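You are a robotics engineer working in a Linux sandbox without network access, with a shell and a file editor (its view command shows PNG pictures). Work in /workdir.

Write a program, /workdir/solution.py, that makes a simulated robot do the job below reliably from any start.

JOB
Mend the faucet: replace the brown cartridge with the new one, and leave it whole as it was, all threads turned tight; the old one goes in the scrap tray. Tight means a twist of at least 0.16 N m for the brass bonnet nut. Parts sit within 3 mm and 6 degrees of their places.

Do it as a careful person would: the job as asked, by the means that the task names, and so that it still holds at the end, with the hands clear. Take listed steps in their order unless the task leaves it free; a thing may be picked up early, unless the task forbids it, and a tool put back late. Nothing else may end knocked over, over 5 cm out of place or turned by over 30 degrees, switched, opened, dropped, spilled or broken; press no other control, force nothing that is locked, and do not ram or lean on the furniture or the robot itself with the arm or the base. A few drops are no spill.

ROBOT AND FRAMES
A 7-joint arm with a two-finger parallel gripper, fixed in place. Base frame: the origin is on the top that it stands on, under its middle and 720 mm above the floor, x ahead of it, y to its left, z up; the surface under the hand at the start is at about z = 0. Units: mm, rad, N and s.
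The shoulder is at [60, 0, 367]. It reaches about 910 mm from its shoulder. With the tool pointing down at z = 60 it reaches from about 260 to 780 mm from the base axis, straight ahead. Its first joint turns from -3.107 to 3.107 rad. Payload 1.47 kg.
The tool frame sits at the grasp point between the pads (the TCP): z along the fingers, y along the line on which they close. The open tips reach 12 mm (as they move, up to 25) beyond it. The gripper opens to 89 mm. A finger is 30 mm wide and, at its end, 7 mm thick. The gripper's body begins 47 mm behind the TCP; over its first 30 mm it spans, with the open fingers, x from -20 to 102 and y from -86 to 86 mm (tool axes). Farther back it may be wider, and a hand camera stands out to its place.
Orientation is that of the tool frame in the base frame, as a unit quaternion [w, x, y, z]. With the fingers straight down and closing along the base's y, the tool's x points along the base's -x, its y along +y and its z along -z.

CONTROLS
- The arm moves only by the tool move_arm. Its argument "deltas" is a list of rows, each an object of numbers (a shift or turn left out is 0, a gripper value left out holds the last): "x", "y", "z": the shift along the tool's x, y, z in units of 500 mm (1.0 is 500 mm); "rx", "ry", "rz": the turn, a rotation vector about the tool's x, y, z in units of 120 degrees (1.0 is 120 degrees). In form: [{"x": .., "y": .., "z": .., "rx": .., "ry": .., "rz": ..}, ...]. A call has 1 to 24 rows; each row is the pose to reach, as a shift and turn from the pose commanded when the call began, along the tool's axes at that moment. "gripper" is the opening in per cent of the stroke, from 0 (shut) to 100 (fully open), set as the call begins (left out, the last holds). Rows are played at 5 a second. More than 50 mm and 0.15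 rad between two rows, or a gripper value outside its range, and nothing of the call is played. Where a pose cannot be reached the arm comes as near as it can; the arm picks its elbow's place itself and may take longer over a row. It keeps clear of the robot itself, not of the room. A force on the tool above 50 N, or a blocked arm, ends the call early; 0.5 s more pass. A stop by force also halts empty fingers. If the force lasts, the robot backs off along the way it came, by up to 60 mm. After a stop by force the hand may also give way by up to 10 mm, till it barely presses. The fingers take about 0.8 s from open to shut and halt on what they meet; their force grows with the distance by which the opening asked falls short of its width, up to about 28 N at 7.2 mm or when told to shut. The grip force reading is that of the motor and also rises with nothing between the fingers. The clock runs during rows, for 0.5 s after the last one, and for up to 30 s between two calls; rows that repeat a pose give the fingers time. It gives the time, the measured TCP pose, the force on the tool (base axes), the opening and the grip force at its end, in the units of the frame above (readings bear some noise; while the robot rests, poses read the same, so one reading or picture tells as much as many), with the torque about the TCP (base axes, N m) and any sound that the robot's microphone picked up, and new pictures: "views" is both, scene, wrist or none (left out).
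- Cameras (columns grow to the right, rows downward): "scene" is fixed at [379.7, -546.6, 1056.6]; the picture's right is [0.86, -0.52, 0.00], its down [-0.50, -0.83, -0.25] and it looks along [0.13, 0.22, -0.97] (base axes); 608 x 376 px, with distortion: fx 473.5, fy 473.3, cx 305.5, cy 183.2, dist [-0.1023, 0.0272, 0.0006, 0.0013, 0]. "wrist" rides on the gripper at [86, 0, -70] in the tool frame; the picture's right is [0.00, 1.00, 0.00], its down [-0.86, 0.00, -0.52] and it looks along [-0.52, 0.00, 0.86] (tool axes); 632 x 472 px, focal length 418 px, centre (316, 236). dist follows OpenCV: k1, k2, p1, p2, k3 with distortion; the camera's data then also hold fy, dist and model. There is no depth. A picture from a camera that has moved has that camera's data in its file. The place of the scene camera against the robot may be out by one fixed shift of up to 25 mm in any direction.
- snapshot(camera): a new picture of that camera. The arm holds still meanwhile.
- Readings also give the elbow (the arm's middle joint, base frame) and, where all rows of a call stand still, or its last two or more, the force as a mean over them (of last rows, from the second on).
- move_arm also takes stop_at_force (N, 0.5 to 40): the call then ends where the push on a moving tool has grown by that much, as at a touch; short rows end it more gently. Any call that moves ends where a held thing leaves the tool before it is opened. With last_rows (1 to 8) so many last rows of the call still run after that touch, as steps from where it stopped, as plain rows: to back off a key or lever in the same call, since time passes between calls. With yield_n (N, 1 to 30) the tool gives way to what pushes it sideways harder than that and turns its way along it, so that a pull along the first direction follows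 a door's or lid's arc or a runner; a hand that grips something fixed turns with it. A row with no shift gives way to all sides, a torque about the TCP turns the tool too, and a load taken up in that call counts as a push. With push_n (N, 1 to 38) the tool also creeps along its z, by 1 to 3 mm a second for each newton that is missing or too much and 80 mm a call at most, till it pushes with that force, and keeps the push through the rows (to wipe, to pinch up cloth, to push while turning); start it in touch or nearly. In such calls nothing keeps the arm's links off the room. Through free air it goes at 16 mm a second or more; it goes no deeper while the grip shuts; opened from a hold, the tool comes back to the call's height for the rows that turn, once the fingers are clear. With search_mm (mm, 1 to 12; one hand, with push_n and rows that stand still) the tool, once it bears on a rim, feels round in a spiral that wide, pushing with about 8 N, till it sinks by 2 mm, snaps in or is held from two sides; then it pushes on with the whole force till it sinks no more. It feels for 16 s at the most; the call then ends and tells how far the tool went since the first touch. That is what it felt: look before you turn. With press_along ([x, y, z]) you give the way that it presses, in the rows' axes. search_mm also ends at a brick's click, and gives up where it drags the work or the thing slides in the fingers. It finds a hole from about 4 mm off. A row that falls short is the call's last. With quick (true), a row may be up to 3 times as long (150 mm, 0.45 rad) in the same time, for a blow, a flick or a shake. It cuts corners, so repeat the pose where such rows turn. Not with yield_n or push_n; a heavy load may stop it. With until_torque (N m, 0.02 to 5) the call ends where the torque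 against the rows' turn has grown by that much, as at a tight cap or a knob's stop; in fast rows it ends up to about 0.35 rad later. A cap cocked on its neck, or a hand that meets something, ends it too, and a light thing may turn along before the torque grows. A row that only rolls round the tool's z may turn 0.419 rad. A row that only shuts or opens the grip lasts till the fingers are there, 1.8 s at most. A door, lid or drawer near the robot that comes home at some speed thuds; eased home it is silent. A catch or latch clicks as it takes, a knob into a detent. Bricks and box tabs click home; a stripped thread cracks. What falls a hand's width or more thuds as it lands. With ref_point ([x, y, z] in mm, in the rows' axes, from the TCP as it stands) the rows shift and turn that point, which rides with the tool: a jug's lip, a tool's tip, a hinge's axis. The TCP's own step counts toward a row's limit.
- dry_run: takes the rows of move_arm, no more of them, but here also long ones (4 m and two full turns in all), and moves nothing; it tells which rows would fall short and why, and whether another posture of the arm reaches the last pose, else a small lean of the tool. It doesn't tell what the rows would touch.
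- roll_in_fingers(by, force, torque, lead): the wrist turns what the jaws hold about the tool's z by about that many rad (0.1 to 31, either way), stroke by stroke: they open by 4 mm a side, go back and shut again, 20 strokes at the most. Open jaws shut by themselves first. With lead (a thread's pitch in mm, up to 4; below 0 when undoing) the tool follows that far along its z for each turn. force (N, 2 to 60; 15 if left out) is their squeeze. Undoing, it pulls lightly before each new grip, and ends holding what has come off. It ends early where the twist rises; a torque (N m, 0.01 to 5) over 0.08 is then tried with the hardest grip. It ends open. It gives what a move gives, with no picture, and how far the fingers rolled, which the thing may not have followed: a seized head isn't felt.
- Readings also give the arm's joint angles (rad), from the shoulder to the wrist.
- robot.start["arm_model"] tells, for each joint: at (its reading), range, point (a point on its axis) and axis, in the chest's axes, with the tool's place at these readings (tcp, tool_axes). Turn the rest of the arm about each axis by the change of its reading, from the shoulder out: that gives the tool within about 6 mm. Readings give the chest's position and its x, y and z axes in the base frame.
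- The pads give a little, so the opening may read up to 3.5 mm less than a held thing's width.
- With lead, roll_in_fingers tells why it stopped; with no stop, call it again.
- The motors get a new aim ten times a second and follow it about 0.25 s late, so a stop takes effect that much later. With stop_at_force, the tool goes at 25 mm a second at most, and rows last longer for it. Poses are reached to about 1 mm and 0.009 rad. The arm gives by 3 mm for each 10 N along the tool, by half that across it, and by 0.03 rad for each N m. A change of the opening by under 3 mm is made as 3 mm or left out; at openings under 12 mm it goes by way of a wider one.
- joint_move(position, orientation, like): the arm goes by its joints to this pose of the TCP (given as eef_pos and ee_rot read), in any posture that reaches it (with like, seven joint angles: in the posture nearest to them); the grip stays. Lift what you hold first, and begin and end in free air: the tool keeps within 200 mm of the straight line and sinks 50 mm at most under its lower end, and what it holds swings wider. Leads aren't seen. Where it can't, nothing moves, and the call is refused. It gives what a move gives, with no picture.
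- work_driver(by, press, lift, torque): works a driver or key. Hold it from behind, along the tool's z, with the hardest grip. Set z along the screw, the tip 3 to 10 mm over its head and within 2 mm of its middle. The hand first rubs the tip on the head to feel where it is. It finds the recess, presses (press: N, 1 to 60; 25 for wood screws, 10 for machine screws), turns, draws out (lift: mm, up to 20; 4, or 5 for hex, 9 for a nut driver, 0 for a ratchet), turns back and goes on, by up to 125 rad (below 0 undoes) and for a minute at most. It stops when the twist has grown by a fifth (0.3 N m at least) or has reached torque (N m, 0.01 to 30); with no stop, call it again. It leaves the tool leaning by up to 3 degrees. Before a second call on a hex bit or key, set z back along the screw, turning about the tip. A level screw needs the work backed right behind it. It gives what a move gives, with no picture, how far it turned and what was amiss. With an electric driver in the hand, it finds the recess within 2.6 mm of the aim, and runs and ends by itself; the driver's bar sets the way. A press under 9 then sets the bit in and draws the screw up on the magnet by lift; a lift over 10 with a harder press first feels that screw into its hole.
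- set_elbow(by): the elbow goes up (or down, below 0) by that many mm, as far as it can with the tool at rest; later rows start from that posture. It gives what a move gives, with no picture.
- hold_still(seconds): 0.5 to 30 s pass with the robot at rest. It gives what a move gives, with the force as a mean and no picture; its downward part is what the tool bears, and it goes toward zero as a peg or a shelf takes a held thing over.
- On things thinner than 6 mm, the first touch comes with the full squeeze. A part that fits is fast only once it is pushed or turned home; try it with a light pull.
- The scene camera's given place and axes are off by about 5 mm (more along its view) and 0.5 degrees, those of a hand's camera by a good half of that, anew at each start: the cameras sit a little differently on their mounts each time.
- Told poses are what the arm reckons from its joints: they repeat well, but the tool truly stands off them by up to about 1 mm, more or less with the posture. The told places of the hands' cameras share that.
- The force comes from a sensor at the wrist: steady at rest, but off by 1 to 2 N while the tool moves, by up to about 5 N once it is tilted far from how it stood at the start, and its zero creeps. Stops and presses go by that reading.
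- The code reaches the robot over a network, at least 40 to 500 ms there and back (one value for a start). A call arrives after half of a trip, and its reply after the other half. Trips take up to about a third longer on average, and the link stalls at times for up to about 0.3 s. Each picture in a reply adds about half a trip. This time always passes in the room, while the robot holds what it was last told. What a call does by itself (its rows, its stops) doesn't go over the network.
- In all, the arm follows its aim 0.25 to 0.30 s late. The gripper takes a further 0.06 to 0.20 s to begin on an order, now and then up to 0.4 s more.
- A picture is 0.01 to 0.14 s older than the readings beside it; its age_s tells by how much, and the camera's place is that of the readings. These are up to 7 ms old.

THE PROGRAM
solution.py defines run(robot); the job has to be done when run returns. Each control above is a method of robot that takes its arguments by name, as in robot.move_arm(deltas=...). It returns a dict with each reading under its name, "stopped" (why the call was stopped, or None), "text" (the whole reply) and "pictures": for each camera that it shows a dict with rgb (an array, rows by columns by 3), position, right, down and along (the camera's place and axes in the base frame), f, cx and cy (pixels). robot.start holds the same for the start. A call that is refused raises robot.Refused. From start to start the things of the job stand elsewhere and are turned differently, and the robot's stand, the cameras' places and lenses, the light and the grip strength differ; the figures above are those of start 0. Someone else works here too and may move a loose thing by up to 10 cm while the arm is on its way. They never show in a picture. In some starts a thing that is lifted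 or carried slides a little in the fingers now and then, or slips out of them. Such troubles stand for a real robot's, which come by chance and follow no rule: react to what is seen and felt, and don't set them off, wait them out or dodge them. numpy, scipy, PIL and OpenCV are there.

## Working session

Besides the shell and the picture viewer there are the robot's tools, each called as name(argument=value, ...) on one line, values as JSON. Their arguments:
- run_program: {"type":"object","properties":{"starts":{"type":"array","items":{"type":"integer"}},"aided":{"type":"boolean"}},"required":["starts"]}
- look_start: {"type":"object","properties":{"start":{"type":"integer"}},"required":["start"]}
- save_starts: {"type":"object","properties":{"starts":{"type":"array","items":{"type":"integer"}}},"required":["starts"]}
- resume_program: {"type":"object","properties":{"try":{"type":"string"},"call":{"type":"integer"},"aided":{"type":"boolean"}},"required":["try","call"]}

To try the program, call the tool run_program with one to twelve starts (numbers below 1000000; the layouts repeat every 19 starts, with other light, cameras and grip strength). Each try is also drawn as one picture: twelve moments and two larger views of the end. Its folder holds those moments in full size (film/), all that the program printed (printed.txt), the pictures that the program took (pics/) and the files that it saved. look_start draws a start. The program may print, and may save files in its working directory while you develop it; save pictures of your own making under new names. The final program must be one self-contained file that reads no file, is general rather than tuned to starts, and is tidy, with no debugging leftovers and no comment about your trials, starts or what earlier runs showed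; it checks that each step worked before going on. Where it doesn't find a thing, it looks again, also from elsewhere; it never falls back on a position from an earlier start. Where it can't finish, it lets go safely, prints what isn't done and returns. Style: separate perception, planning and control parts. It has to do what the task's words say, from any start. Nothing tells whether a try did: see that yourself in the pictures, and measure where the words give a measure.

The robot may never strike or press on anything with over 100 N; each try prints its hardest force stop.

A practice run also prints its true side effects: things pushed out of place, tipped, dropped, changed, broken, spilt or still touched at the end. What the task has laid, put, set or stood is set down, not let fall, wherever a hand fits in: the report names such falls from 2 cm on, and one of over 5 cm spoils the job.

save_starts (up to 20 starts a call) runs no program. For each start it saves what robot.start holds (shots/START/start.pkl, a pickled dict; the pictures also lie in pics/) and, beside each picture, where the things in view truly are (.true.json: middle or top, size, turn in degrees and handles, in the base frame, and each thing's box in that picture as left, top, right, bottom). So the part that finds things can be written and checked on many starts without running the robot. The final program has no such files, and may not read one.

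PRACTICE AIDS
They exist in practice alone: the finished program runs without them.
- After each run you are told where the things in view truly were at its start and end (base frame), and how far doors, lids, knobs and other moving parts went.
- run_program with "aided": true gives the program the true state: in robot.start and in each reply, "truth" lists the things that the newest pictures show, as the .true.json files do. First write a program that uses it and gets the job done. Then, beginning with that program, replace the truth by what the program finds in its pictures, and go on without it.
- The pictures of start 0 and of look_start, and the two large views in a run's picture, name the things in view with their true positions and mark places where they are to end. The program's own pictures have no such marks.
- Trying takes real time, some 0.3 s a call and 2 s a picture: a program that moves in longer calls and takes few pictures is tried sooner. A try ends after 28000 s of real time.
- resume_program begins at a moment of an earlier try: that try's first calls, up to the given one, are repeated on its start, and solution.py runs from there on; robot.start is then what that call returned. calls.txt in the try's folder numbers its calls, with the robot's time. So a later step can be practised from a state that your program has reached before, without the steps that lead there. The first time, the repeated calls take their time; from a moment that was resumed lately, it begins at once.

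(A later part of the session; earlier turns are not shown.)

```bash
cd /workdir/dev && cat p6_job.py w.py
```

```text
# ======================================================================================
# Control: the job
# ======================================================================================

THREAD_LEAD = 1.5
TIGHTENING_TORQUE = 0.25
DOME_PRESS_OPENING = 18.0


class Repair(Handler):
    """The steps of the job. Each one checks its result and raises Mishap if that is wrong."""

    def survey(self):
        """Find the mat, the faucet, the tray and the new cartridge."""
        mat = find_mat([View(self.robot.snapshot(camera="scene")["pictures"]["scene"])])
        if mat is None:
            mat = find_mat(list(self.overviews([SHOULDER[:2] + 520.0 * toward(turn) for turn in np.arange(-1.8, 1.81, 0.6)])))
        need(mat, "the mat is not to be seen")
        views, plate, tray = [], None, None
        for across in (0.0, 70.0, -70.0):
            stations = [mat.place([across, along]) for along in (-260.0, 0.0, 260.0)]
            views += self.overviews(sorted(stations, key=lambda station: -radius(station)))
            mat = find_mat(views, mat.middle, 90.0, 4.0) or mat
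            plate, tray = find_plate(views, mat), find_tray(views, mat.middle, 450.0)
            if plate and tray:
                break
        self.bench = Bench(mat, need(plate, "the faucet is not to be seen"), need(tray, "the tray is not to be seen"))
        self.last_seen[NEW] = max((mat.place([0.0, along]) for along in (-300.0, 300.0)), key=radius)
        for view in views:
            pose = search(NEW, view, self.bench)
            if pose:
                self.bench.loose[NEW] = pose
                break

    def calibrate(self):
        """Learn how the wrist camera truly sits, by looking at the faucet from several sides."""
        bench, arm = self.bench, self.arm
        sightings, error = [], math.inf
        poses = [viewpoint(bench.axis)] + [(at(bench.axis, z), hand_axes(bearing(bench.axis) + turn)) for turn, z in
                                           ((0.0, 300.0), (-1.6, 240.0), (0.0, 236.0), (1.6, 240.0), (0.8, 265.0), (-0.8, 265.0))]
        for pose in filter(None, poses):
            self.cross(*pose)
            sighting = sight_marks(arm.look(), bench.plate)
            if sighting:
                sightings.append(sighting)
                arm.mounting, bench.plate, error = calibrate(sightings, bench.plate)
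                if error > 2.5 or len(sightings) >= 5:
                    break
        if len(sightings) < 3 or error > 2.5:
            arm.mounting = np.zeros(6)
            self.find_faucet()
            raise Mishap("the views of the faucet disagree")
        bench.choose_facing()

    def take_off(self, part):
        """Grip the uppermost part on the faucet, free it and lift it clear."""
        bench = self.bench
        view = self.visit(part.opening)
        seat = bench.seat(part)
        pose, score = find_on_axis(part, seat, view, 0.0, 3.0)
        if part in self.last_seen:
            lodged, better = find_on_axis(part, seat, view, 45.0, 4.0)
            if better > score + 0.1 and lodged.foot[2] > seat.foot[2] + 3.0:
                pose, score = lodged, better
        elif part is NUT and score > 0.55 and apart(pose.foot, bench.plate.middle) < 1.5:
            bench.axis_on_plate = bench.plate.local(pose.foot)
        if score < 0.3 or part is DOME and pose.foot[2] < seat.foot[2] + 3.0:
            pose = seat
        self.close_on(part, pose, grip_at(part, standing(pose.foot, pose.foot[2]), bench.work_heading))
        if part is NUT:
            self.unscrew()
        self.draw_out()

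    def unscrew(self):
        arm, bench = self.arm, self.bench
        self.part = None
        bench.stack.append(NUT)
        harder = {}
        for _ in range(5):
            arm.roll(by=-30.0, force=30.0, lead=-THREAD_LEAD, **harder)
            if "come off" in arm.stopped:
                foot = arm.place[2] - tip_reach(NUT.grip_width) - NUT.tip_height
                pose = standing(arm.place, foot, heading_and_lean(arm.axes)[0])
                self.part, self.held, self.gripped = NUT, pose.within(arm.axes, arm.place), arm.opening
                self.forget(NUT)
                return
            harder = {"torque": 0.6} if arm.stopped else {}
        raise Mishap("it does not come off its thread")

    def draw_out(self):
        """Pull the held part up in short steps until nothing holds it, then lift it off the faucet."""
        arm, part = self.arm, self.part
        start, gone = arm.aim.copy(), 0.0
        for gained in arm.strain(2.5, 38.0):
            gone += gained
            self.check_hold()
            if gone > 2.0 and abs(arm.force[2]) < 3.5 or gone > 24.0:
                break
        if abs(arm.force[2]) >= 3.5:
            arm.shift(start - arm.aim, step=3.0)
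            self.release()
            self.bench.stack.append(part)
            raise Mishap("it does not come loose")
        self.rise()
        if abs(self.follow(arm.look())) > 0.0:
            self.rise()

    def lay_aside(self, part):
        """Get a part off the faucet, or out of the hand, and onto the mat."""
        if part in self.bench.stack:
            self.take_off(part)
        elif self.part:
            self.withdraw()
        if self.part:
            self.park()

    def withdraw(self):
        if apart(self.carried.foot, self.bench.axis) < 15.0 and self.carried.foot[2] < STEM_Z:
            self.draw_out()
        else:
            self.rise()

    def in_tray(self):
        pose = self.bench.loose.get(OLD)
        return pose is not None and self.bench.tray.outside(pose.point(25.0)) < -10.0

    def scrap(self, part):
        """Put the old cartridge in the tray."""
        bench = self.bench
        if self.in_tray():
            return
        if part in bench.stack:
            self.take_off(part)
        elif self.part:
            self.withdraw()
        else:
            self.pick(part)
        for _ in range(3):
            self.cross(*need(bench.choose_tray_spot(self.held), "the tray is out of reach"))
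            view = self.arm.look()
            self.follow(view)
            place, axes = need(bench.choose_tray_spot(self.held), "the tray is out of reach")
            if is_tray_floor(view.past(self.load), self.held.moved(axes, place).point(25.0)):
                self.set_down(place, axes, TRAY_FLOOR_Z)
                need(self.in_tray(), "it is not in the tray")
                return
            self.find_tray()
        raise Mishap("the tray's place stays unclear")

    def install(self, part):
        """Put a part on the faucet and make it fast."""
        bench = self.bench
        if part not in bench.stack and part not in bench.loose and self.part is None:
            self.locate(part)
        for _ in range(5):
            self.lay_aside(part)
            if self.pick(part):
                break
        else:
            raise Mishap("it cannot be gripped squarely")
        self.fit(part)
        if part is NEW:
            self.press_cartridge()
        if part is NUT:
            self.tighten()
        else:
            self.release()
            bench.stack.append(part)
        self.rise()
        if part is DOME:
            self.press_dome()
        self.inspect(part)

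    def fit(self, part):
        """Bring the held part over the faucet and lower it onto its seat."""
        bench = self.bench
        slide = self.follow(self.visit())
        need(part is not NEW or abs(slide) < 2.2, "it has slid in the fingers")
        axes = hand_axes(bench.work_heading, upright_lean(self.held))
        if part is LEVER:
            axes = spin(wrap(bench.plate.heading - heading_of(axes @ self.held.front)) * UP) @ axes
        stages = {NEW: [(bench.axis, 13.0)],
                  WASHER: [(bench.stem_at(NECK_Z), 3.0)],
                  NUT: [(bench.stem_at(NECK_Z), None), (bench.axis, 6.5)],
                  RING: [(bench.stem_at(NECK_Z), 3.0)],
                  DOME: [(bench.axis, 4.5)],
                  LEVER: [(bench.stem_at(STEM_Z), 4.0)]}[part]
        above = at(stages[0][0], (COLLAR_Z if part is NEW else STEM_Z) + 7.0) - axes @ self.held.foot
        self.go((at(above, max(above[2], self.arm.aim[2])), axes), (above, axes))
        for target, within in stages:
            if within is None:
                self.thread(target, part.seat_z + 10.3, part.seat_z + 9.0)
            else:
                self.thread(target, part.seat_z + within, part.seat_z - 3.0)

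    def thread(self, target, level, bottom):
        """Lower the held part over a place till its foot is under `level`; where it stands on a rim, try beside."""
        arm = self.arm
        offset = arm.aim_axes @ self.held.foot
        centre, aside, lift, misses, rim = target - offset[:2], np.zeros(2), 0.0, [], math.inf
        for _ in range(22):
            way = at(centre + aside - arm.aim[:2], 0.0)
            if lift or np.linalg.norm(way) > 0.4:
                arm.play([(arm.aim + lift * UP + share * way, arm.aim_axes) for share in (0.0, 0.5, 1.0)])
            arm.sink(bottom - offset[2], 2.0)
            self.check_hold()
            foot = arm.place[2] + offset[2]
            if foot < level:
                return
            if foot < rim - 3.0:
                misses, rim = [], foot
            misses.append((aside, arm.place[:2] - centre))
            aside, lift = next_peck(misses), 2.0
        raise Mishap("it does not go on")

    def press_cartridge(self):
        """Push it home with the finger tips on its shoulder, and leave it upright."""
        arm = self.arm
        home = NEW.seat_z + CARTRIDGE.tubes[0][3] + tip_reach(NEW.grip_width)
        for gained in arm.strain(-2.5, 37.0):
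            if arm.place[2] < home + 1.5 and gained < 0.6 and arm.force[2] > 18.0:
                break
        depth = arm.place[2]
        upright = self.bench.axis - (arm.aim_axes @ self.held.point(45.0))[:2]
        arm.shift(at(upright, depth) - arm.aim, step=3.0, rest=1)
        self.check_hold()
        need(depth < home + 2.0, "it does not go home")

    def tighten(self):
        arm, turned = self.arm, 0.0
        self.part, self.last_seen[NUT] = None, self.carried.foot
        self.bench.stack.append(NUT)
        for _ in range(4):
            turned += arm.roll(by=31.0, force=30.0, lead=THREAD_LEAD, torque=TIGHTENING_TORQUE)
            if arm.stopped:
                break
        need("torque asked" in arm.stopped, "it does not draw tight")
        need(turned > 10.0, "it binds before it is down")

    def press_dome(self):
        """Click the dome home with the finger tips on its top, on either side of the stem."""
        arm, bench = self.arm, self.bench
        home = DOME.seat_z + DOME.height + tip_reach(DOME_PRESS_OPENING)
        self.visit(DOME_PRESS_OPENING)
        arm.sink(home + 8.0, 4.8) or arm.sink(home - 3.0, 2.0)
        need(abs(arm.place[2] - home) < 4.0, "it is not down on its seat")
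        touch = arm.aim.copy()
        clicked = any(arm.heard for _ in arm.strain(-2.0, 34.0))
        depth = arm.place[2]
        arm.shift(touch - arm.aim, step=3.0)
        self.rise()
        need(clicked or depth < home, "it does not click home")

    def inspect(self, part):
        """See that a part is on its seat, and how the stem stands for the next one."""
        bench = self.bench
        view = self.visit(NUT.opening)
        pose, score = find_on_axis(part, bench.seat(part), view, 0.0, 4.0)
        if score < 0.2:
            self.forget(part)
            raise Mishap("it is not seen on its seat")
        if part is LEVER:
            need(abs(wrap(heading_of(pose.front) - bench.plate.heading)) < math.radians(2.0), "it does not point along the spout")
            return
        covered = COLLAR_Z + 2.0 if part is NEW else part.seat_z + part.height
        stem = find_stem(bench.seat(NEW), view, covered) or bench.seat(NEW)
        bench.stem_on_plate = stem.within(bench.plate.pose.axes, bench.plate.pose.foot)

    def check_tray(self, part):
        """See that the old cartridge is still in the tray, and put it back if not."""
        if self.in_tray():
            self.last_seen[part] = self.bench.loose[part].foot
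            self.find_tray()
            self.forget(part)
            self.locate(part)
        self.scrap(part)

    def attempt(self, step, part=None):
        """Do a step, with several tries."""
        for count in range(6):
            try:
                if count and part:
                    self.recover(part)
                return step(part) if part else step()
            except Mishap as mishap:
                print(f"{part.name if part else step.__name__}: {mishap}")
        raise Mishap("no try worked")

    def leave(self):
        """End with empty, open fingers well above everything."""
        try:
            if self.part:
                part = self.part
                self.recover(part)
                self.lay_aside(part)
        except Mishap:
            if self.part:
                self.arm.sink(MAT_Z, 4.0)
                self.release()
        self.arm.jaws(min(self.arm.opening + 12.0, FULL_OPENING))
        self.arm.shift(max(340.0 - self.arm.aim[2], 0.0) * UP, step=25.0)


def run(robot):
    repair = Repair(robot)
    steps = [("find the things", repair.survey, None), ("measure the faucet's place", repair.calibrate, None)]
    steps += [(f"take the {part.name} off", repair.lay_aside, part) for part in (LEVER, DOME, RING, NUT, WASHER)]
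    steps += [("put the old cartridge in the tray", repair.scrap, OLD)]
    steps += [(f"fit the {part.name}", repair.install, part) for part in (NEW, WASHER, NUT, RING, DOME, LEVER)]
    steps += [("see that the old cartridge is still in the tray", repair.check_tray, OLD)]
    try:
        while steps:
            repair.attempt(*steps[0][1:])
            steps.pop(0)
        print("The faucet is mended.")
    except (Mishap, robot.Refused) as trouble:
        print(f"Stopped ({trouble}). Not done: " + "; ".join(name for name, _, _ in steps) + ".")
    repair.leave()


import pickle, sys, traceback, time
np.set_printoptions(precision=2,suppress=True,linewidth=220)
LOG=open('log.txt','w')
def stack():
    f=sys._getframe(2); out=[]; part=None
    while f:
        s=f.f_locals.get('self')
        if isinstance(s,Handler):
            out.append(f.f_code.co_name)
            if isinstance(f.f_locals.get('part'),Part): part=f.f_locals['part'].name
        f=f.f_back
    return (part or '')+'/'+'.'.join(n for n in out[::-1] if n not in('attempt',))
class Spy:
    def __init__(s,robot): s.r=robot; s.start=robot.start; s.Refused=robot.Refused; s.n=0; s.tag='start'; s.shots=[]; s.last=robot.start; s.note(robot.start)
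    def note(s,o):
        pics={k:{**v,'rgb':cv2.imencode('.png',v['rgb'])[1]} for k,v in o['pictures'].items()}
        s.shots.append(dict(tag=s.tag,call=s.n,pictures=pics,truth=o.get('truth'),**{k:s.last.get(k) for k in('eef_pos','ee_rot','width')}))
        if o.get('truth'):
            LOG.write('     truth '+' | '.join(f"{t['name'].split()[-1] if 'cartr' not in t['name'] else t['name'].split()[0]} {t['centre']} y{t['yaw']} t{t['tilt']}" for t in o['truth'] if 'centre' in t and 'tilt' in t and any(k in t['name'] for k in('lever','dome','ring','nut','washer','cartridge','body')))+'\n')
    def __getattr__(s,name):
        def f(**k):
            s.tag=stack()
            o=getattr(s.r,name)(**k); s.n+=1
            if 'eef_pos' in o:
                s.last=o
                ex=[l for l in o['text'].split('\n') if not l.startswith('joints allow') and l.split(':')[0] not in ('stops so far','hardest press of base, trunk or arm so far','time','eef_pos','ee_rot','contact_force','moment','width','grasp_force','joint angles','elbow','chest position','chest axes','mean force')]
                LOG.write(f"{s.n} {s.tag} {name[:4]}{len(k.get('deltas',''))} { {a:round(b,2) if isinstance(b,float) else b for a,b in k.items() if a!='deltas'} or ''} t{o['time']} p{o['eef_pos']} F{o['contact_force']} w{o['width']} q7 {o['joint angles'][6]} E{o['elbow'][2]:.0f} {ex or ''}\n")
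            else: LOG.write(f"{s.n} {s.tag} {name} shot {len(s.shots)}\n")
            if o.get('pictures'): s.note(o)
            LOG.flush()
            return o
        return f
    def save(s): pickle.dump(s.shots,open('shots.pkl','wb'))
def show(x):
    if isinstance(x,Pose): return f"Pose({x.foot} h{math.degrees(heading_of(x.front)):.1f} up{x.up*57.3})"
    if isinstance(x,Slab): return f"Slab({x.middle} h{math.degrees(x.heading):.2f})"
    if isinstance(x,Part): return x.name
    if isinstance(x,Grip): return f"Grip({x.place} {np.array(heading_and_lean(x.axes))} {x.square})"
    if isinstance(x,(tuple,list)): return '('+', '.join(show(y) for y in x if not isinstance(y,(View,Bench)))+')'
    if isinstance(x,np.ndarray): return str(np.array(heading_and_lean(x))) if x.shape==(3,3) else str(x).replace('\n','')
    if isinstance(x,(float,np.floating)): return f"{x:.2f}"
    return str(x)[:60]
def traced(fn,args=True):
    def g(*a,**k):
        t=time.process_time(); r=fn(*a,**k)
        LOG.write(f"     > {fn.__name__}{show(a) if args else ''} = {show(r)} [{time.process_time()-t:.1f}s]\n"); return r
    return g
for _n in 'find_resting follow_plate find_on_axis find_stem centre_in_hand follow_in_hand search is_tray_floor'.split(): globals()[_n]=traced(globals()[_n])
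for _n in 'find_mat find_plate find_tray next_peck calibrate'.split(): globals()[_n]=traced(globals()[_n],False)
for _n in 'choose_grip choose_spot choose_tray_spot'.split(): setattr(Bench,_n,traced(getattr(Bench,_n),False))
_init=Mishap.__init__
def _said(self,*a): _init(self,*a); LOG.write(f"!!! MISHAP {a}\n")
Mishap.__init__=_said
_run=run
def run(robot):
    spy=Spy(robot)
    try: _run(spy)
    except Exception: print(traceback.format_exc()[-1200:]); LOG.write(traceback.format_exc())
    finally: spy.save(); LOG.flush()
```

```bash
cd /workdir/dev && cat p2a_view.py p2b_bench.py
```

```text
# ======================================================================================
# Perception: pictures
# ======================================================================================

def sample(image, pixels):
    """Interpolated values of an image at pixel places of any shape."""
    flat = np.asarray(pixels, np.float32).reshape(-1, 2)
    padded = np.zeros((-(-len(flat) // 1024) * 1024, 2), np.float32)
    padded[:len(flat)] = flat
    values = cv2.remap(image, padded.reshape(-1, 1024, 2), None, cv2.INTER_LINEAR, borderMode=cv2.BORDER_REPLICATE)
    return values.reshape(len(padded), -1)[:len(flat)].reshape(pixels.shape[:-1] + image.shape[2:])


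def finger_boxes(opening):
    """Opposite corners of boxes around the fingers, in the tool frame."""
    tip = tip_reach(opening)
    return np.array([[[-wide, side * (opening / 2 + 0.3), -70.0], [wide, side * (opening / 2 + out), ahead]]
                     for side in (-1, 1) for out, ahead, wide in ((10.0, tip + 1.5, 17.0), (45.0, tip - 14.0, 20.0))])


class View:
    """A picture, its camera and, for the wrist camera, the hand that may block the sight."""

    def __init__(self, picture, hand=None, mounting=np.zeros(6)):
        self.rgb = np.asarray(picture["rgb"], np.float32)
        self.told_place = np.array(picture["position"], float)
        self.told_axes = np.column_stack([picture["right"], picture["down"], picture["along"]])
        self.focal = np.array([picture["f"], picture.get("fy", picture["f"])], float)
        self.centre = np.array([picture["cx"], picture["cy"]], float)
        self.distortion = picture.get("dist")
        self.size = np.array(self.rgb.shape[1::-1])
        self.hand = hand
        self.blinds = [(Pose(*hand[:2]), box) for box in finger_boxes(hand[2])] if hand else []
        self.mount(mounting)

    def past(self, boxes, frame=None):
        """The same view less what some boxes hide. Their corners count in `frame`, or else in the tool frame."""
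        view = copy.copy(self)
        view.blinds = self.blinds + [(frame or Pose(*self.hand[:2]), box) for box in boxes]
        return view

    def mount(self, mounting):
        """Correct the told camera pose by a shift and a turn in the camera's own axes."""
        self.place = self.told_place + self.told_axes @ mounting[:3]
        self.axes = self.told_axes @ spin(mounting[3:])

    def project(self, points):
        local = (points - self.place) @ self.axes
        flat = local[..., :2] / np.maximum(local[..., 2:], 1.0)
        if self.distortion is not None:
            k1, k2, p1, p2, k3 = self.distortion
            x, y = np.clip(flat[..., 0], -1.5, 1.5), np.clip(flat[..., 1], -1.5, 1.5)
            r2 = x * x + y * y
            gain = 1 + r2 * (k1 + r2 * (k2 + r2 * k3))
            flat = np.stack([x * gain + 2 * p1 * x * y + p2 * (r2 + 2 * x * x),
                             y * gain + 2 * p2 * x * y + p1 * (r2 + 2 * y * y)], axis=-1)
        return flat * self.focal + self.centre

    def on_level(self, pixel, z):
        """The point at a height that a pixel of the wrist camera shows."""
        ray = self.axes @ np.append((np.asarray(pixel) - self.centre) / self.focal, 1.0)
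        return self.place + ray * (z - self.place[2]) / min(ray[2], -0.05)

    def scale(self, point):
        """Pixels per mm at a point."""
        return self.focal[0] / max((point - self.place) @ self.axes[:, 2], 1.0)

    def shows(self, points):
        pixels = self.project(points)
        seen = np.all((pixels > 3) & (pixels < self.size - 4), axis=-1) & ((points - self.place) @ self.axes[:, 2] > 20)
        for frame, box in self.blinds:
            eye, rays = (self.place - frame.foot) @ frame.axes, (points - self.place) @ frame.axes
            rays = np.where(np.abs(rays) < 1e-6, 1e-6, rays)
            a, b = (box.min(axis=0) - eye) / rays, (box.max(axis=0) - eye) / rays
            enter, leave = np.minimum(a, b).max(axis=-1), np.maximum(a, b).min(axis=-1)
            seen &= ~((enter < leave) & (enter < 1.0))
        return seen

    @cached_property
    def tones(self):
        """Logarithms of the colours, in which shade is a mere offset."""
        return np.log(cv2.GaussianBlur(self.rgb, (0, 0), 0.7) + 14.0)

    @cached_property
    def hues(self):
        """Red and blue against green."""
        return np.ascontiguousarray(self.tones[..., [0, 2]] - self.tones[..., [1]])

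    @cached_property
    def slopes(self):
        """Gradients of brightness and hue along columns and rows, in units of a clear edge."""
        smooth = cv2.GaussianBlur(self.rgb, (0, 0), 0.7)
        grey = smooth.mean(axis=2)
        layers = np.dstack([grey, 1.5 * cv2.GaussianBlur(smooth[..., [0, 2]] - smooth[..., [1]], (0, 0), 0.6)])
        level = cv2.GaussianBlur(grey, (0, 0), 6.0)[..., None] + 25.0
        gx, gy = (cv2.Sobel(layers, cv2.CV_32F, dx, 1 - dx) / (8 * level) for dx in (1, 0))
        clear = 0.010 + 2.0 * float(np.median(np.sqrt((gx * gx + gy * gy).sum(axis=2))))
        return gx / clear, gy / clear

    @cached_property
    def grain(self):
        """The direction of the edges as a double-angle vector, whose length nears 1 on a clear edge."""
        gx, gy = self.slopes
        xx, yy, xy = (gx * gx).sum(axis=2), (gy * gy).sum(axis=2), (gx * gy).sum(axis=2)
        return np.dstack([xx - yy, 2 * xy]) / (xx + yy + 1.0)[..., None]

    def normals(self, points, tangents):
        along = unit(self.project(points + 0.2 * tangents) - self.project(points))
        return np.stack([-along[..., 1], along[..., 0]], axis=-1)

    def agreement(self, pixels, normals):
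        """Near 1 where the picture has an edge with that normal, near 0 on plain ground or in clutter."""
        x, y = normals[..., 0], normals[..., 1]
        return (sample(self.grain, pixels) * np.stack([x * x - y * y, 2 * x * y], axis=-1)).sum(axis=-1)

    def nearest_edges(self, pixels, normals, reach):
        """For each pixel the way along its normal to the likeliest edge, and a weight for that."""
        steps = np.arange(-reach - 1.0, reach + 1.01, 0.5)
        line = pixels[:, None] + steps[:, None] * normals[:, None]
        gx, gy = (sample(slope, line) for slope in self.slopes)
        strength = np.linalg.norm(gx * normals[:, None, :1] + gy * normals[:, None, 1:], axis=-1)
        before, here, after = strength[:, :-4], strength[:, 2:-2], strength[:, 4:]
        peak = (here >= strength[:, 1:-3]) & (here >= strength[:, 3:-1])
        merit = peak * here / (here + 2.0) * np.exp(-0.5 * (steps[2:-2] / reach) ** 2)
        row, best = np.arange(len(pixels)), merit.argmax(axis=1)
        a, b, c = before[row, best], here[row, best], after[row, best]
        offsets = steps[2:-2][best] + np.clip(0.5 * (c - a) / np.maximum(2 * b - a - c, 1e-3), -0.5, 0.5)
        weights = np.maximum(self.agreement(pixels + offsets[:, None] * normals, normals), 0) * (merit[row, best] > 0)
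        return offsets, weights


# ======================================================================================
# Perception: the mat, the faucet's plate and the tray
# ======================================================================================

def level_map(views, z, middle, extent, step):
    """The colours on a level square around a point, as a list of (tones, seen) for each view."""
    ticks = np.arange(-extent, extent + 1e-6, step)
    x, y = np.meshgrid(middle[0] + ticks, middle[1] + ticks)
    points = np.dstack([x, y, np.full_like(x, z)])
    return [(sample(view.tones, view.project(points)), view.shows(points)) for view in views]


def best_rectangle(views, evidence, z, half, middle, reach, step, band):
    """The rectangle near `middle` with the most evidence inside and the least around it: (slab, score)."""
    layers = level_map(views, z, middle, step * math.ceil((reach + np.linalg.norm(half + band)) / step), step)
    votes = sum(np.clip(evidence(tones), -1, 1) * seen for tones, seen in layers)
    votes = (votes / np.maximum(sum(seen.astype(int) for _, seen in layers), 1)).astype(np.float32)
    centre = (len(votes) - 1) / 2
    inner, outer = (tuple(2 * int(round(h / step)) + 1 for h in half + more) for more in (0.0, band))
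    allowed = (np.hypot(*(np.indices(votes.shape) - centre)) * step <= reach).astype(np.uint8)
    best = (None, -math.inf)
    for degrees in np.arange(0.0, 180.0, 2.0):
        turned = cv2.warpAffine(votes, cv2.getRotationMatrix2D((centre, centre), degrees, 1.0), votes.shape)
        within, around = (cv2.boxFilter(turned, -1, size, normalize=False, borderType=cv2.BORDER_CONSTANT)
                          for size in (inner, outer))
        score = (within / np.prod(inner) - (around - within) / (np.prod(outer) - np.prod(inner))) / 2
        _, top, _, cell = cv2.minMaxLoc(score, allowed)
        if top > best[1]:
            slab = Slab(np.array(middle[:2], float), math.radians(degrees), half, z)
            slab.middle = slab.place((np.array(cell) - centre) * step)
            best = (slab, top)
    return best


def coolness(tones):
    return tones[..., 2] - tones[..., 0]


def yellowness(tones):
    return tones[..., 1] - tones[..., 2]


def find_mat(views, near=SHOULDER, reach=680.0, step=8.0):
    """The blue-grey mat on the warm table top, with its heading pointing away from the robot's side."""
    tries = [best_rectangle(views, lambda tones: (coolness(tones) - limit) / 0.1, MAT_Z, MAT_HALF, near, reach, step, 32.0)
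             for limit in (-0.3, -0.2, -0.1, 0.0, 0.1)]
    mat, score = max(tries, key=lambda pair: pair[1])
    if score < 0.45:
        return None
    if mat.local(SHOULDER)[0] > 0:
        mat.heading = wrap(mat.heading + math.pi)
    pose = refine(MAT, mat.pose, views, [4, 4, 0, 0, 0, 0.02], reaches=(8.0, 6.0, 4.0))
    return mat.at_pose(pose)


def find_tray(views, near, reach):
    tray, score = best_rectangle(views, lambda tones: (yellowness(tones) - 0.75) / 0.15,
                                 TRAY_RIM_Z - 4.0, TRAY_HALF, near, reach, 3.0, 15.0)
    tray.top = TRAY_RIM_Z
    return tray if score > 0.55 else None


def is_tray_floor(view, xy):
    """Whether the picture is yellow all round a place."""
    ring = np.array([at(xy[:2] + 22.0 * toward(angle), TRAY_FLOOR_Z) for angle in np.arange(24) * math.pi / 12])
    ring = ring[view.shows(ring)]
    return len(ring) >= 6 and np.mean(yellowness(sample(view.tones, view.project(ring))) > 0.55) > 0.9


def find_plate(views, mat):
    """The marble plate, which is paler than the mat. Its heading may be out by half a turn."""
    points = np.array([at(mat.place(spot[:2]), MAT_Z) for spot in grid([1, 0, 0], [0, 1, 0], MAT_HALF - 30.0, 20.0)])
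    shade = np.median(np.concatenate([sample(view.tones, view.project(points))[view.shows(points), 0] for view in views]))
    plate, score = best_rectangle(
        views, lambda tones: np.minimum(tones[..., 0] - shade - 0.35, 0.6 - yellowness(tones)) / 0.1,
        PLATE_Z, PLATE_HALF, mat.middle, 400.0, 3.0, 15.0)
    return plate if score > 0.4 and mat.outside(plate.middle) < 0 else None


def fit_plate(view, pose, reach, spread):
    """The plate near a pose: (pose, shape of its sharp edges), or None if it is not there.

    Where a side shows as a narrow strip, its lower edge helps to find the plate but is too soft to measure by.
    """
    eye = (view.place - pose.foot) @ pose.axes
    middles = np.mean(PLATE.lines, axis=1)
    slants = (unit(middles) @ eye - np.linalg.norm(middles, axis=1)) / eye[2]
    lines = tuple(np.array(line) - 21.0 * UP * (0.0 < slant < 0.2) for line, slant in zip(PLATE.lines, slants))
    sharp = Shape(lines=tuple(line for line in lines if line[0, 2] == 0.0))
    pose, _ = slide_onto(Shape(lines=lines), pose, view, level_grid(reach, 0.7))
    pose = refine(sharp, pose, [view], spread, reaches=(4.0, 3.0, 2.0, 1.5, 1.5, 1.5))
    return (pose, sharp) if min(match(Shape(lines=lines[first::2]), pose, view) for first in (0, 1)) > 0.5 else None


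def follow_plate(view, plate):
    """The plate's exact place near a known one, or None."""
    found = fit_plate(view.past(FAUCET_BOXES, plate.pose), plate.pose, 7.0, [2, 2, 0, 0, 0, 0.03])
    return found and plate.at_pose(found[0])


def spots(layer, centre, reach, size):
    """Peaks of blobs about `size` pixels in radius, strongest first: (strength, pixel)."""
    peaks = cv2.GaussianBlur(layer, (0, 0), 0.6 * size) - cv2.GaussianBlur(layer, (0, 0), 1.5 * size)
    rows, columns = np.nonzero((peaks >= cv2.dilate(peaks, np.ones((5, 5)))) & (peaks > 0.02))
    found = [(float(peaks[r, c]), np.array([c, r], float)) for r, c in zip(rows, columns)
             if apart((c, r), centre) < reach]
    return sorted(found, key=lambda spot: -spot[0])[:25]


def blob_middle(channel, pixel, size):
    """The centre of a dark dot."""
    for _ in range(3):
        half = int(1.6 * size + 1.5)
        patch = cv2.getRectSubPix(channel, (2 * half + 1, 2 * half + 1), tuple(map(float, pixel)))
        dy, dx = np.indices(patch.shape) - half
        spread = np.hypot(dx, dy)
        dark, light = np.median(patch[spread < 0.5 * size + 0.5]), np.median(patch[np.abs(spread - half + 0.5) < 0.7])
        share = np.clip(2.0 * (light - patch) / max(light - dark, 1.0) - 0.5, 0, 1) * (spread < half - 0.5)
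        pixel = pixel + np.array([(share * dx).sum(), (share * dy).sum()]) / max(share.sum(), 1e-6)
    return pixel


def find_dots(view, near, reach):
    """The pixels of the red and the blue dot on the lever, looked for within `reach` mm of a point."""
    scale, centre = view.scale(near), view.project(near)
    size, red, blue = DOT_RADIUS * scale, view.hues[..., 0], view.hues[..., 1] - view.hues[..., 0]
    pairs = [(min(a, b) + 0.2 * (a + b), p, q)
             for a, p in spots(red, centre, reach * scale, size) for b, q in spots(blue, centre, reach * scale, size)
             if abs(apart(view.on_level(p, near[2]), view.on_level(q, near[2])) - apart(*DOTS)) < 0.8 + 1.2 / scale]
    if not pairs:
        return None
    strength, p, q = max(pairs, key=lambda pair: pair[0])
    if strength < 0.1:
        return None
    green, red = (np.ascontiguousarray(view.rgb[..., i]) for i in (1, 0))
    return np.array([blob_middle(green, p, size), blob_middle(red, q, size)])


@dataclass
class Sighting:
    """The marks that one view shows of the whole faucet."""
    view: View
    dots: np.ndarray        # pixels of the lever's dots
    points: np.ndarray      # points on the plate's edges, in its own frame,
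    pixels: np.ndarray      # where those edges are seen,
    normals: np.ndarray     # and the edges' normals, as long as they are sure


def sight_marks(view, plate):
    """A sighting of the faucet, or None if its marks are not all made out."""
    dots = find_dots(view, at(plate.middle, DOTS_Z), 30.0)
    if dots is None:
        return None
    red, blue = (view.on_level(pixel, DOTS_Z) for pixel in dots)
    heading = plate.heading + math.pi * (plate.local(red)[1] > plate.local(blue)[1])
    pose = standing(plate.middle, PLATE_Z, heading)
    clear = view.past(FAUCET_BOXES, pose).past(LEVER.boxes * [1.1, 1.6, 1.0], standing(plate.middle, LEVER.seat_z, heading))
    found = fit_plate(clear, pose, 12.0, [10, 10, 10, 0.02, 0.02, 0.05])
    if found is None:
        return None
    pose, shape = found
    points, tangents = outline(shape, pose, clear, 10.0)
    pixels, normals = view.project(points), view.normals(points, tangents)
    offsets, weights = view.nearest_edges(pixels, normals, 1.5)
    return Sighting(view, dots, (points - pose.foot) @ pose.axes, pixels + offsets[:, None] * normals, normals * weights[:, None])


def calibrate(sightings, plate):
    """The wrist camera's true mounting, from sightings of the faucet, whose measures are known.

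    Gives the mounting, the plate, heading along the spout, and the worst view's error in pixels.
    """
    dots = np.array([sightings[0].view.on_level(pixel, DOTS_Z) for pixel in sightings[0].dots])
    heading = plate.heading + math.pi * (plate.local(dots[0])[1] > plate.local(dots[1])[1])
    guess = np.concatenate([np.zeros(6), dots.ravel(), plate.middle, [PLATE_Z, heading, 1.0]])
    spread = np.array([3, 3, 5, 0.004, 0.004, 0.004, 20, 20, 0.7, 20, 20, 0.7, 20, 20, 0.5, 0.1, 0.004])

    def errors(x, sighting):
        sighting.view.mount(x[:6])
        edges = sighting.view.project(standing(x[12:14], x[14], x[15]).place(x[16] * sighting.points))
        return ((sighting.view.project(x[6:12].reshape(2, 3)) - sighting.dots).ravel(),
                ((edges - sighting.pixels) * sighting.normals).sum(axis=1))

    def misfit(x):
        pairs = [errors(x, sighting) for sighting in sightings]
        return np.concatenate([(x - guess) / spread] + [np.append(dot / 0.4, edge / 1.2) for dot, edge in pairs])

    x = least_squares(misfit, guess, x_scale=spread, loss="soft_l1", f_scale=1.5).x
    error = max(np.abs(part).mean() for sighting in sightings for part in errors(x, sighting))
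    return x[:6], Slab(x[12:14], wrap(x[15]), PLATE_HALF, PLATE_Z), float(error)
```

```bash
cd /workdir/dev && cat p2c_fit.py p2d_parts.py; cat lg.sh ed.py; ls ../runs
```

```text
# ======================================================================================
# Perception: fitting outlines to pictures
# ======================================================================================

def outline(shape, pose, view, spacing=3.0):
    """Points about `spacing` pixels apart on the visible edges of a thing, and the edges' directions."""
    eye = (view.place - pose.foot) @ pose.axes
    step = spacing / view.scale(pose.foot)
    points, tangents, lines = [], [], list(shape.lines)
    for size, z, *middle in shape.rims:
        angles = np.linspace(0, 2 * math.pi, max(8, int(2 * math.pi * size / step)), endpoint=False)
        c, s = np.cos(angles), np.sin(angles)
        points.append(np.column_stack([size * c, size * s, 0 * c]) + at(middle or (0, 0), z))
        tangents.append(np.column_stack([-s, c, 0 * c]))
    for _, size, low, high in shape.tubes:
        if np.hypot(*eye[:2]) > 1.2 * size:
            for side in (-1, 1):
                xy = size * toward(heading_of(eye) + side * math.acos(size / np.hypot(*eye[:2])))
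                lines.append((at(xy, low + 0.5), at(xy, high - 0.5)))
    for a, b in np.array(lines, float):
        length = np.linalg.norm(np.cross(b - a, unit(eye - a)))
        points.append(np.linspace(a, b, int(length / step) + 1))
        tangents.append(np.tile(unit(b - a), (len(points[-1]), 1)))
    points, tangents = np.vstack(points), np.vstack(tangents)
    free = ~behind_tubes(shape.tubes, points, eye)
    points, tangents = pose.place(points[free]), tangents[free] @ pose.axes.T
    seen = view.shows(points)
    return points[seen], tangents[seen]


def behind_tubes(tubes, points, eye, margin=0.35):
    """Whether the sight from the eye to each point runs through one of the tubes."""
    rays = eye - points
    rise = np.where(np.abs(rays[:, 2]) < 1e-6, 1e-6, rays[:, 2])
    nearest = -(points[:, :2] * rays[:, :2]).sum(axis=1) / np.maximum((rays[:, :2] ** 2).sum(axis=1), 1e-9)
    hidden = np.zeros(len(points), bool)
    for inner, outer, low, high in tubes:
        a, b = np.sort(np.clip([(low + margin - points[:, 2]) / rise, (high - margin - points[:, 2]) / rise], 0, 1), axis=0)
        first, last, least = (np.linalg.norm(points[:, :2] + t[:, None] * rays[:, :2], axis=1)
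                              for t in (a, b, np.clip(nearest, a, b)))
        hidden |= (b > a) & (least < outer - margin) & (np.maximum(first, last) > inner + margin)
    return hidden


def match(shape, pose, view):
    """The share of a thing's outline that the picture bears out."""
    points, tangents = outline(shape, pose, view)
    if len(points) < 12:
        return 0.0
    return float(view.agreement(view.project(points), view.normals(points, tangents)).mean())


def weakest_match(shape, pose, view):
    """The match of those edges whose direction is borne out least; straight edges alone leave it low."""
    points, tangents = outline(shape, pose, view, 2.0)
    normals = view.normals(points, tangents)
    scores = view.agreement(view.project(points), normals)
    sectors = (np.arctan2(normals[:, 1], normals[:, 0]) % math.pi * 3 / math.pi).astype(int)
    return min(scores[sectors == i].mean() if np.any(sectors == i) else 0.0 for i in range(3))


def slide_onto(shape, pose, view, shifts):
    """The best of many shifts of a pose: (pose, match)."""
    points, tangents = outline(shape, pose, view, 4.0)
    if len(points) < 12:
        return pose, 0.0
    scores = view.agreement(view.project(points + shifts[:, None]), view.normals(points, tangents)).mean(axis=1)
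    return Pose(pose.foot + shifts[scores.argmax()], pose.axes), float(scores.max())


def grid(first, second, reach, step):
    """Shifts along two directions."""
    a, b = (np.arange(-math.ceil(r / step), math.ceil(r / step) + 1) * step for r in np.broadcast_to(reach, 2))
    return (a[:, None, None] * np.asarray(first, float) + b[:, None] * np.asarray(second, float)).reshape(-1, 3)


def level_grid(reach, step):
    return grid([1, 0, 0], [0, 1, 0], reach, step)


def refine(shape, pose, views, spread, frame=np.eye(3), pivot=0.0, reaches=(4.0, 3.0, 2.0, 1.5, 1.5)):
    """Move a pose till its outline lies on the pictures' edges.

    `spread` tells how far it may plausibly shift along and turn about the axes of `frame`;
    it turns about the point at the height `pivot` on its axis.
    """
    twists = np.kron(np.eye(2), frame) * np.asarray(spread, float)
    moved = np.zeros(6)
    for reach in reaches:
        centre, rows = pose.point(pivot), []
        for view in views:
            points, tangents = outline(shape, pose, view, 2.0)
            if len(points):
                pixels, normals = view.project(points), view.normals(points, tangents)
                effects = [((view.project(points + 0.01 * (twist[:3] + np.cross(twist[3:], points - centre))) - pixels)
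                            * normals).sum(axis=1) / 0.01 for twist in twists.T]
                rows.append(np.column_stack([*effects, *view.nearest_edges(pixels, normals, reach)]))
        if not rows:
            break
        rows = np.vstack(rows)
        effects, offsets, step = rows[:, :6], rows[:, 6], np.zeros(6)
        for tolerance in (1.0, 0.6, 0.4):
            weights = rows[:, 7] / (1 + ((offsets - effects @ step) / (tolerance * reach)) ** 2) ** 2
            step = np.linalg.solve(effects.T * weights @ effects + np.eye(6), effects.T @ (weights * offsets) - moved)
        moved += step
        twist = twists @ step
        turn = spin(twist[3:])
        pose = Pose(centre + twist[:3] + turn @ (pose.foot - centre), turn @ pose.axes)
    return pose


# ======================================================================================
# Perception: the parts
# ======================================================================================

def colour_masks(hues):
    red, blue = hues[..., 0], hues[..., 1]
    return {"red": (red > 0.42) & (red > -0.9 * blue), "brass": (blue < -0.5) & (red < -0.9 * blue), "blue": blue - red > 0.42}


def has_colour(part, pose, view):
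    """Whether the picture has the part's colour where the part would be."""
    angles = np.arange(12) * math.pi / 6
    points = pose.place(np.array([at((outer - 2.0) * toward(angle), z) for _, outer, low, high in part.shape.tubes[:2]
                                  for z in np.linspace(low, high, 5)[1:4] for angle in angles]))
    shares = {name: mask.mean() for name, mask in colour_masks(sample(view.hues, view.project(points))).items()}
    if part.colour != "plain":
        return shares[part.colour] > 0.2
    return shares["red"] < 0.3 and shares["blue"] < 0.3 and (part is OLD or shares["brass"] < 0.5)


def find_resting(part, guess, view, reach=8.0):
    """A part near the pose in which it was last known to rest, or None."""
    turns = (0.0, -0.06, 0.06, -0.12, 0.12) if part is LEVER or guess.tilt > 1.0 else (0.0,)
    shifts = level_grid(reach, 1.2 / view.scale(guess.foot))
    pose, _ = max((slide_onto(part.shape, Pose(guess.foot, spin(turn * UP) @ guess.axes), view, shifts) for turn in turns),
                  key=lambda found: found[1])
    pose = refine(part.shape, pose, [view], [2, 2, 0, 0, 0, 0.05 * (len(turns) > 1)])
    return pose if match(part.shape, pose, view) > 0.55 and has_colour(part, pose, view) else None


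def find_on_axis(part, seat, view, rise, sway):
    """A part on the faucet's axis, at most `rise` above its seat and `sway` beside it: (pose, match)."""
    shifts = level_grid(sway, 0.5)[:, None] + np.arange(0.0, rise + 0.1, 0.5)[:, None] * UP
    shape = CARTRIDGE.above(COLLAR_Z + 2.0 - seat.foot[2]) if part.shape is CARTRIDGE else part.shape
    pose, _ = slide_onto(shape, seat, view, shifts.reshape(-1, 3))
    side, up = (2.0 * (sway > 0), 2.0 * (rise > 0))
    lever = 0.05 * (part is LEVER)
    pose = refine(shape, pose, [view], [side, side, up, lever / 5, lever, lever], seat.axes, pivot=0.5 * part.height)
    return pose, match(shape, pose, view) * has_colour(part, pose, view)


def find_stem(seat, view, hidden_below):
    """The seated cartridge, which may lean in its socket, from what shows of it above a height; or None."""
    shape = CARTRIDGE.above(hidden_below - seat.foot[2])
    points, tangents = outline(shape, seat, view)
    leans = level_grid(0.09, 0.005)
    scores = view.agreement(view.project(points + leans[:, None] * (points[:, 2:] - SOCKET_Z)), view.normals(points, tangents))
    turn, pivot = spin(np.cross(UP, leans[scores.mean(axis=1).argmax()])), at(seat.foot, SOCKET_Z)
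    pose = Pose(pivot + turn @ (seat.foot - pivot), turn @ seat.axes)
    pose = refine(shape, pose, [view], [0.5, 0.5, 0, 0.003, 0.003, 0], pivot=60.0, reaches=(2.0, 1.5, 1.5))
    return pose if match(shape, pose, view) > 0.45 else None


def centre_in_hand(part, pose, view):
    """A part that was just gripped at a known height."""
    shifts = grid(view.hand[1][:, 1], np.cross(view.hand[1][:, 1], UP), (1.5, 4.0), 0.3)
    pose, _ = slide_onto(part.shape, pose, view, shifts)
    pose = refine(part.shape, pose, [view], [1, 1, 0, 0, 0, 0.03 * (part is LEVER)], reaches=(3.0, 2.0, 1.5, 1.5))
    return pose, match(part.shape, pose, view)


def follow_in_hand(part, pose, view):
    """A held part that may have slid down or swung between the pads: (pose, match)."""
    place, axes, opening = view.hand
    pivot = float(np.clip((place + (tip_reach(opening) - 8.0) * axes[:, 2] - pose.foot) @ pose.up, 0, part.height))
    slides = np.arange(-4.0, part.height - part.tip_height + 4.0, 0.4)[:, None] * -UP
    tries = []
    for swing in np.arange(-0.36, 0.361, 0.04):
        turn = spin(swing * axes[:, 1])
        swung = Pose(pose.point(pivot) + turn @ (pose.foot - pose.point(pivot)), turn @ pose.axes)
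        found, score = slide_onto(part.shape, swung, view, slides)
        tries.append((score - 0.15 * abs(swing), found))
    frame = np.column_stack([np.cross(axes[:, 1], UP), axes[:, 1], UP])
    found = refine(part.shape, max(tries, key=lambda pair: pair[0])[1], [view], [0.02, 0.1, 3, 0, 0.05, 0], frame, pivot)
    same, other = match(part.shape, pose, view), match(part.shape, found, view)
    return (pose, same) if same > other - 0.06 else (found, other)


def resting_poses(part, xy, floor):
    """The ways in which a part can rest on a level surface, with its middle over `xy`."""
    turns = [spin(turn * UP) for turn in np.arange(0.0, 2 * math.pi, 0.15)]
    if part is LEVER:
        ways = [turn @ spin([roll, 0, 0]) for turn in turns for roll in np.arange(4) * math.pi / 2]
    else:
        ways = [np.eye(3)]
        if part in (NUT, DOME):
            ways.append(spin([math.pi, 0, 0]))
        if part not in (RING, WASHER):
            ways += [turn @ spin([0, math.pi / 2, 0]) for turn in turns]
    return [Pose(at(xy, floor + (part.height if abs(axes[2, 2]) > 0.5 else part.width) / 2) - axes[:, 2] * part.height / 2, axes)
            for axes in ways]


def likely_places(part, view):
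    """Pixels where there are edges in all directions and, for a coloured part, its colour."""
    size = 0.3 * part.width * view.scale(view.on_level(view.centre, MAT_Z))
    clutter = cv2.GaussianBlur(np.linalg.norm(view.grain, axis=2), (0, 0), size)
    clutter -= np.linalg.norm(cv2.GaussianBlur(view.grain, (0, 0), size), axis=2)
    if part.colour != "plain":
        clutter *= np.sqrt(cv2.GaussianBlur(colour_masks(view.hues)[part.colour].astype(np.float32), (0, 0), size))
    window = np.ones((2 * int(1.5 * size) + 1,) * 2)
    rows, columns = np.nonzero((clutter >= cv2.dilate(clutter, window)) & (clutter > 0.04))
    return [np.array([c, r], float) for r, c in sorted(zip(rows, columns), key=lambda cell: -clutter[cell])]


def search(part, view, bench):
    """A part anywhere in a picture, standing or fallen; None if it is not seen."""
    found = []
    places = [view.on_level(pixel, MAT_Z + 0.4 * part.height) for pixel in likely_places(part, view)]
    for place in [place for place in places if bench.may_show(part, place, view.place)][:8]:
        shifts = level_grid(8.0 + 0.25 * part.height, 1.5 / view.scale(place))
        tries = [slide_onto(part.shape, pose, view, shifts) for pose in resting_poses(part, place, bench.floor(place))]
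        for pose, _ in sorted(tries, key=lambda pair: -pair[1])[:4]:
            pose = refine(part.shape, pose, [view], [3, 3, 0, 0, 0, 0.1], pivot=part.height / 2)
            if (view.shows(pose.place(part.boxes)).mean() > 0.8 and has_colour(part, pose, view)
                    and bench.may_show(part, pose.point(part.height / 2), view.place)
                    and weakest_match(part.shape, pose, view) > 0.3):
                found.append((match(part.shape, pose, view), pose))
    score, pose = max(found, key=lambda pair: pair[0], default=(0.0, None))
    return pose if score > 0.55 else None
#!/bin/bash
# lg.sh run from to : compact log
awk -v a=${2:-0} -v b=${3:-9999} '/^[0-9]/{n=$1} n>=a&&n<=b' /workdir/runs/$1/log.txt | sed -E "s/; the commanded pose now lies on the row's line, as far along as the tool got//; s/the force on the tool changed by as much as was asked/touch/; s/\{'stop_at_force': ([0-9.]+)\}/sf\1/; s/ +/ /g; s/\[ /[/g; s/\.0([],])/\1/g; s/up\[-?0\. -?0\. 57.3\]//g; s/ t0( |$)/ /g" | cut -c1-${4:-300}
def sub(f,a,b,c=1):
    s=open(f).read(); assert s.count(a)>=1,(f,a); open(f,'w').write(s.replace(a,b,c))
def between(f,a,b,new):
    s=open(f).read(); i=s.index(a); j=s.index(b,i) if b else len(s); open(f,'w').write(s[:i]+new+s[j:])
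002_start0
003_start0
004_start0
005_start0
006_start0
007_start0
008_start0
009_start0
010_start0
011_start0
012_start3
013_start1
013_start18
013_start3
013_start5
014_start0
015_start0
016_start0
017_start2
017_start3
017_start4
```

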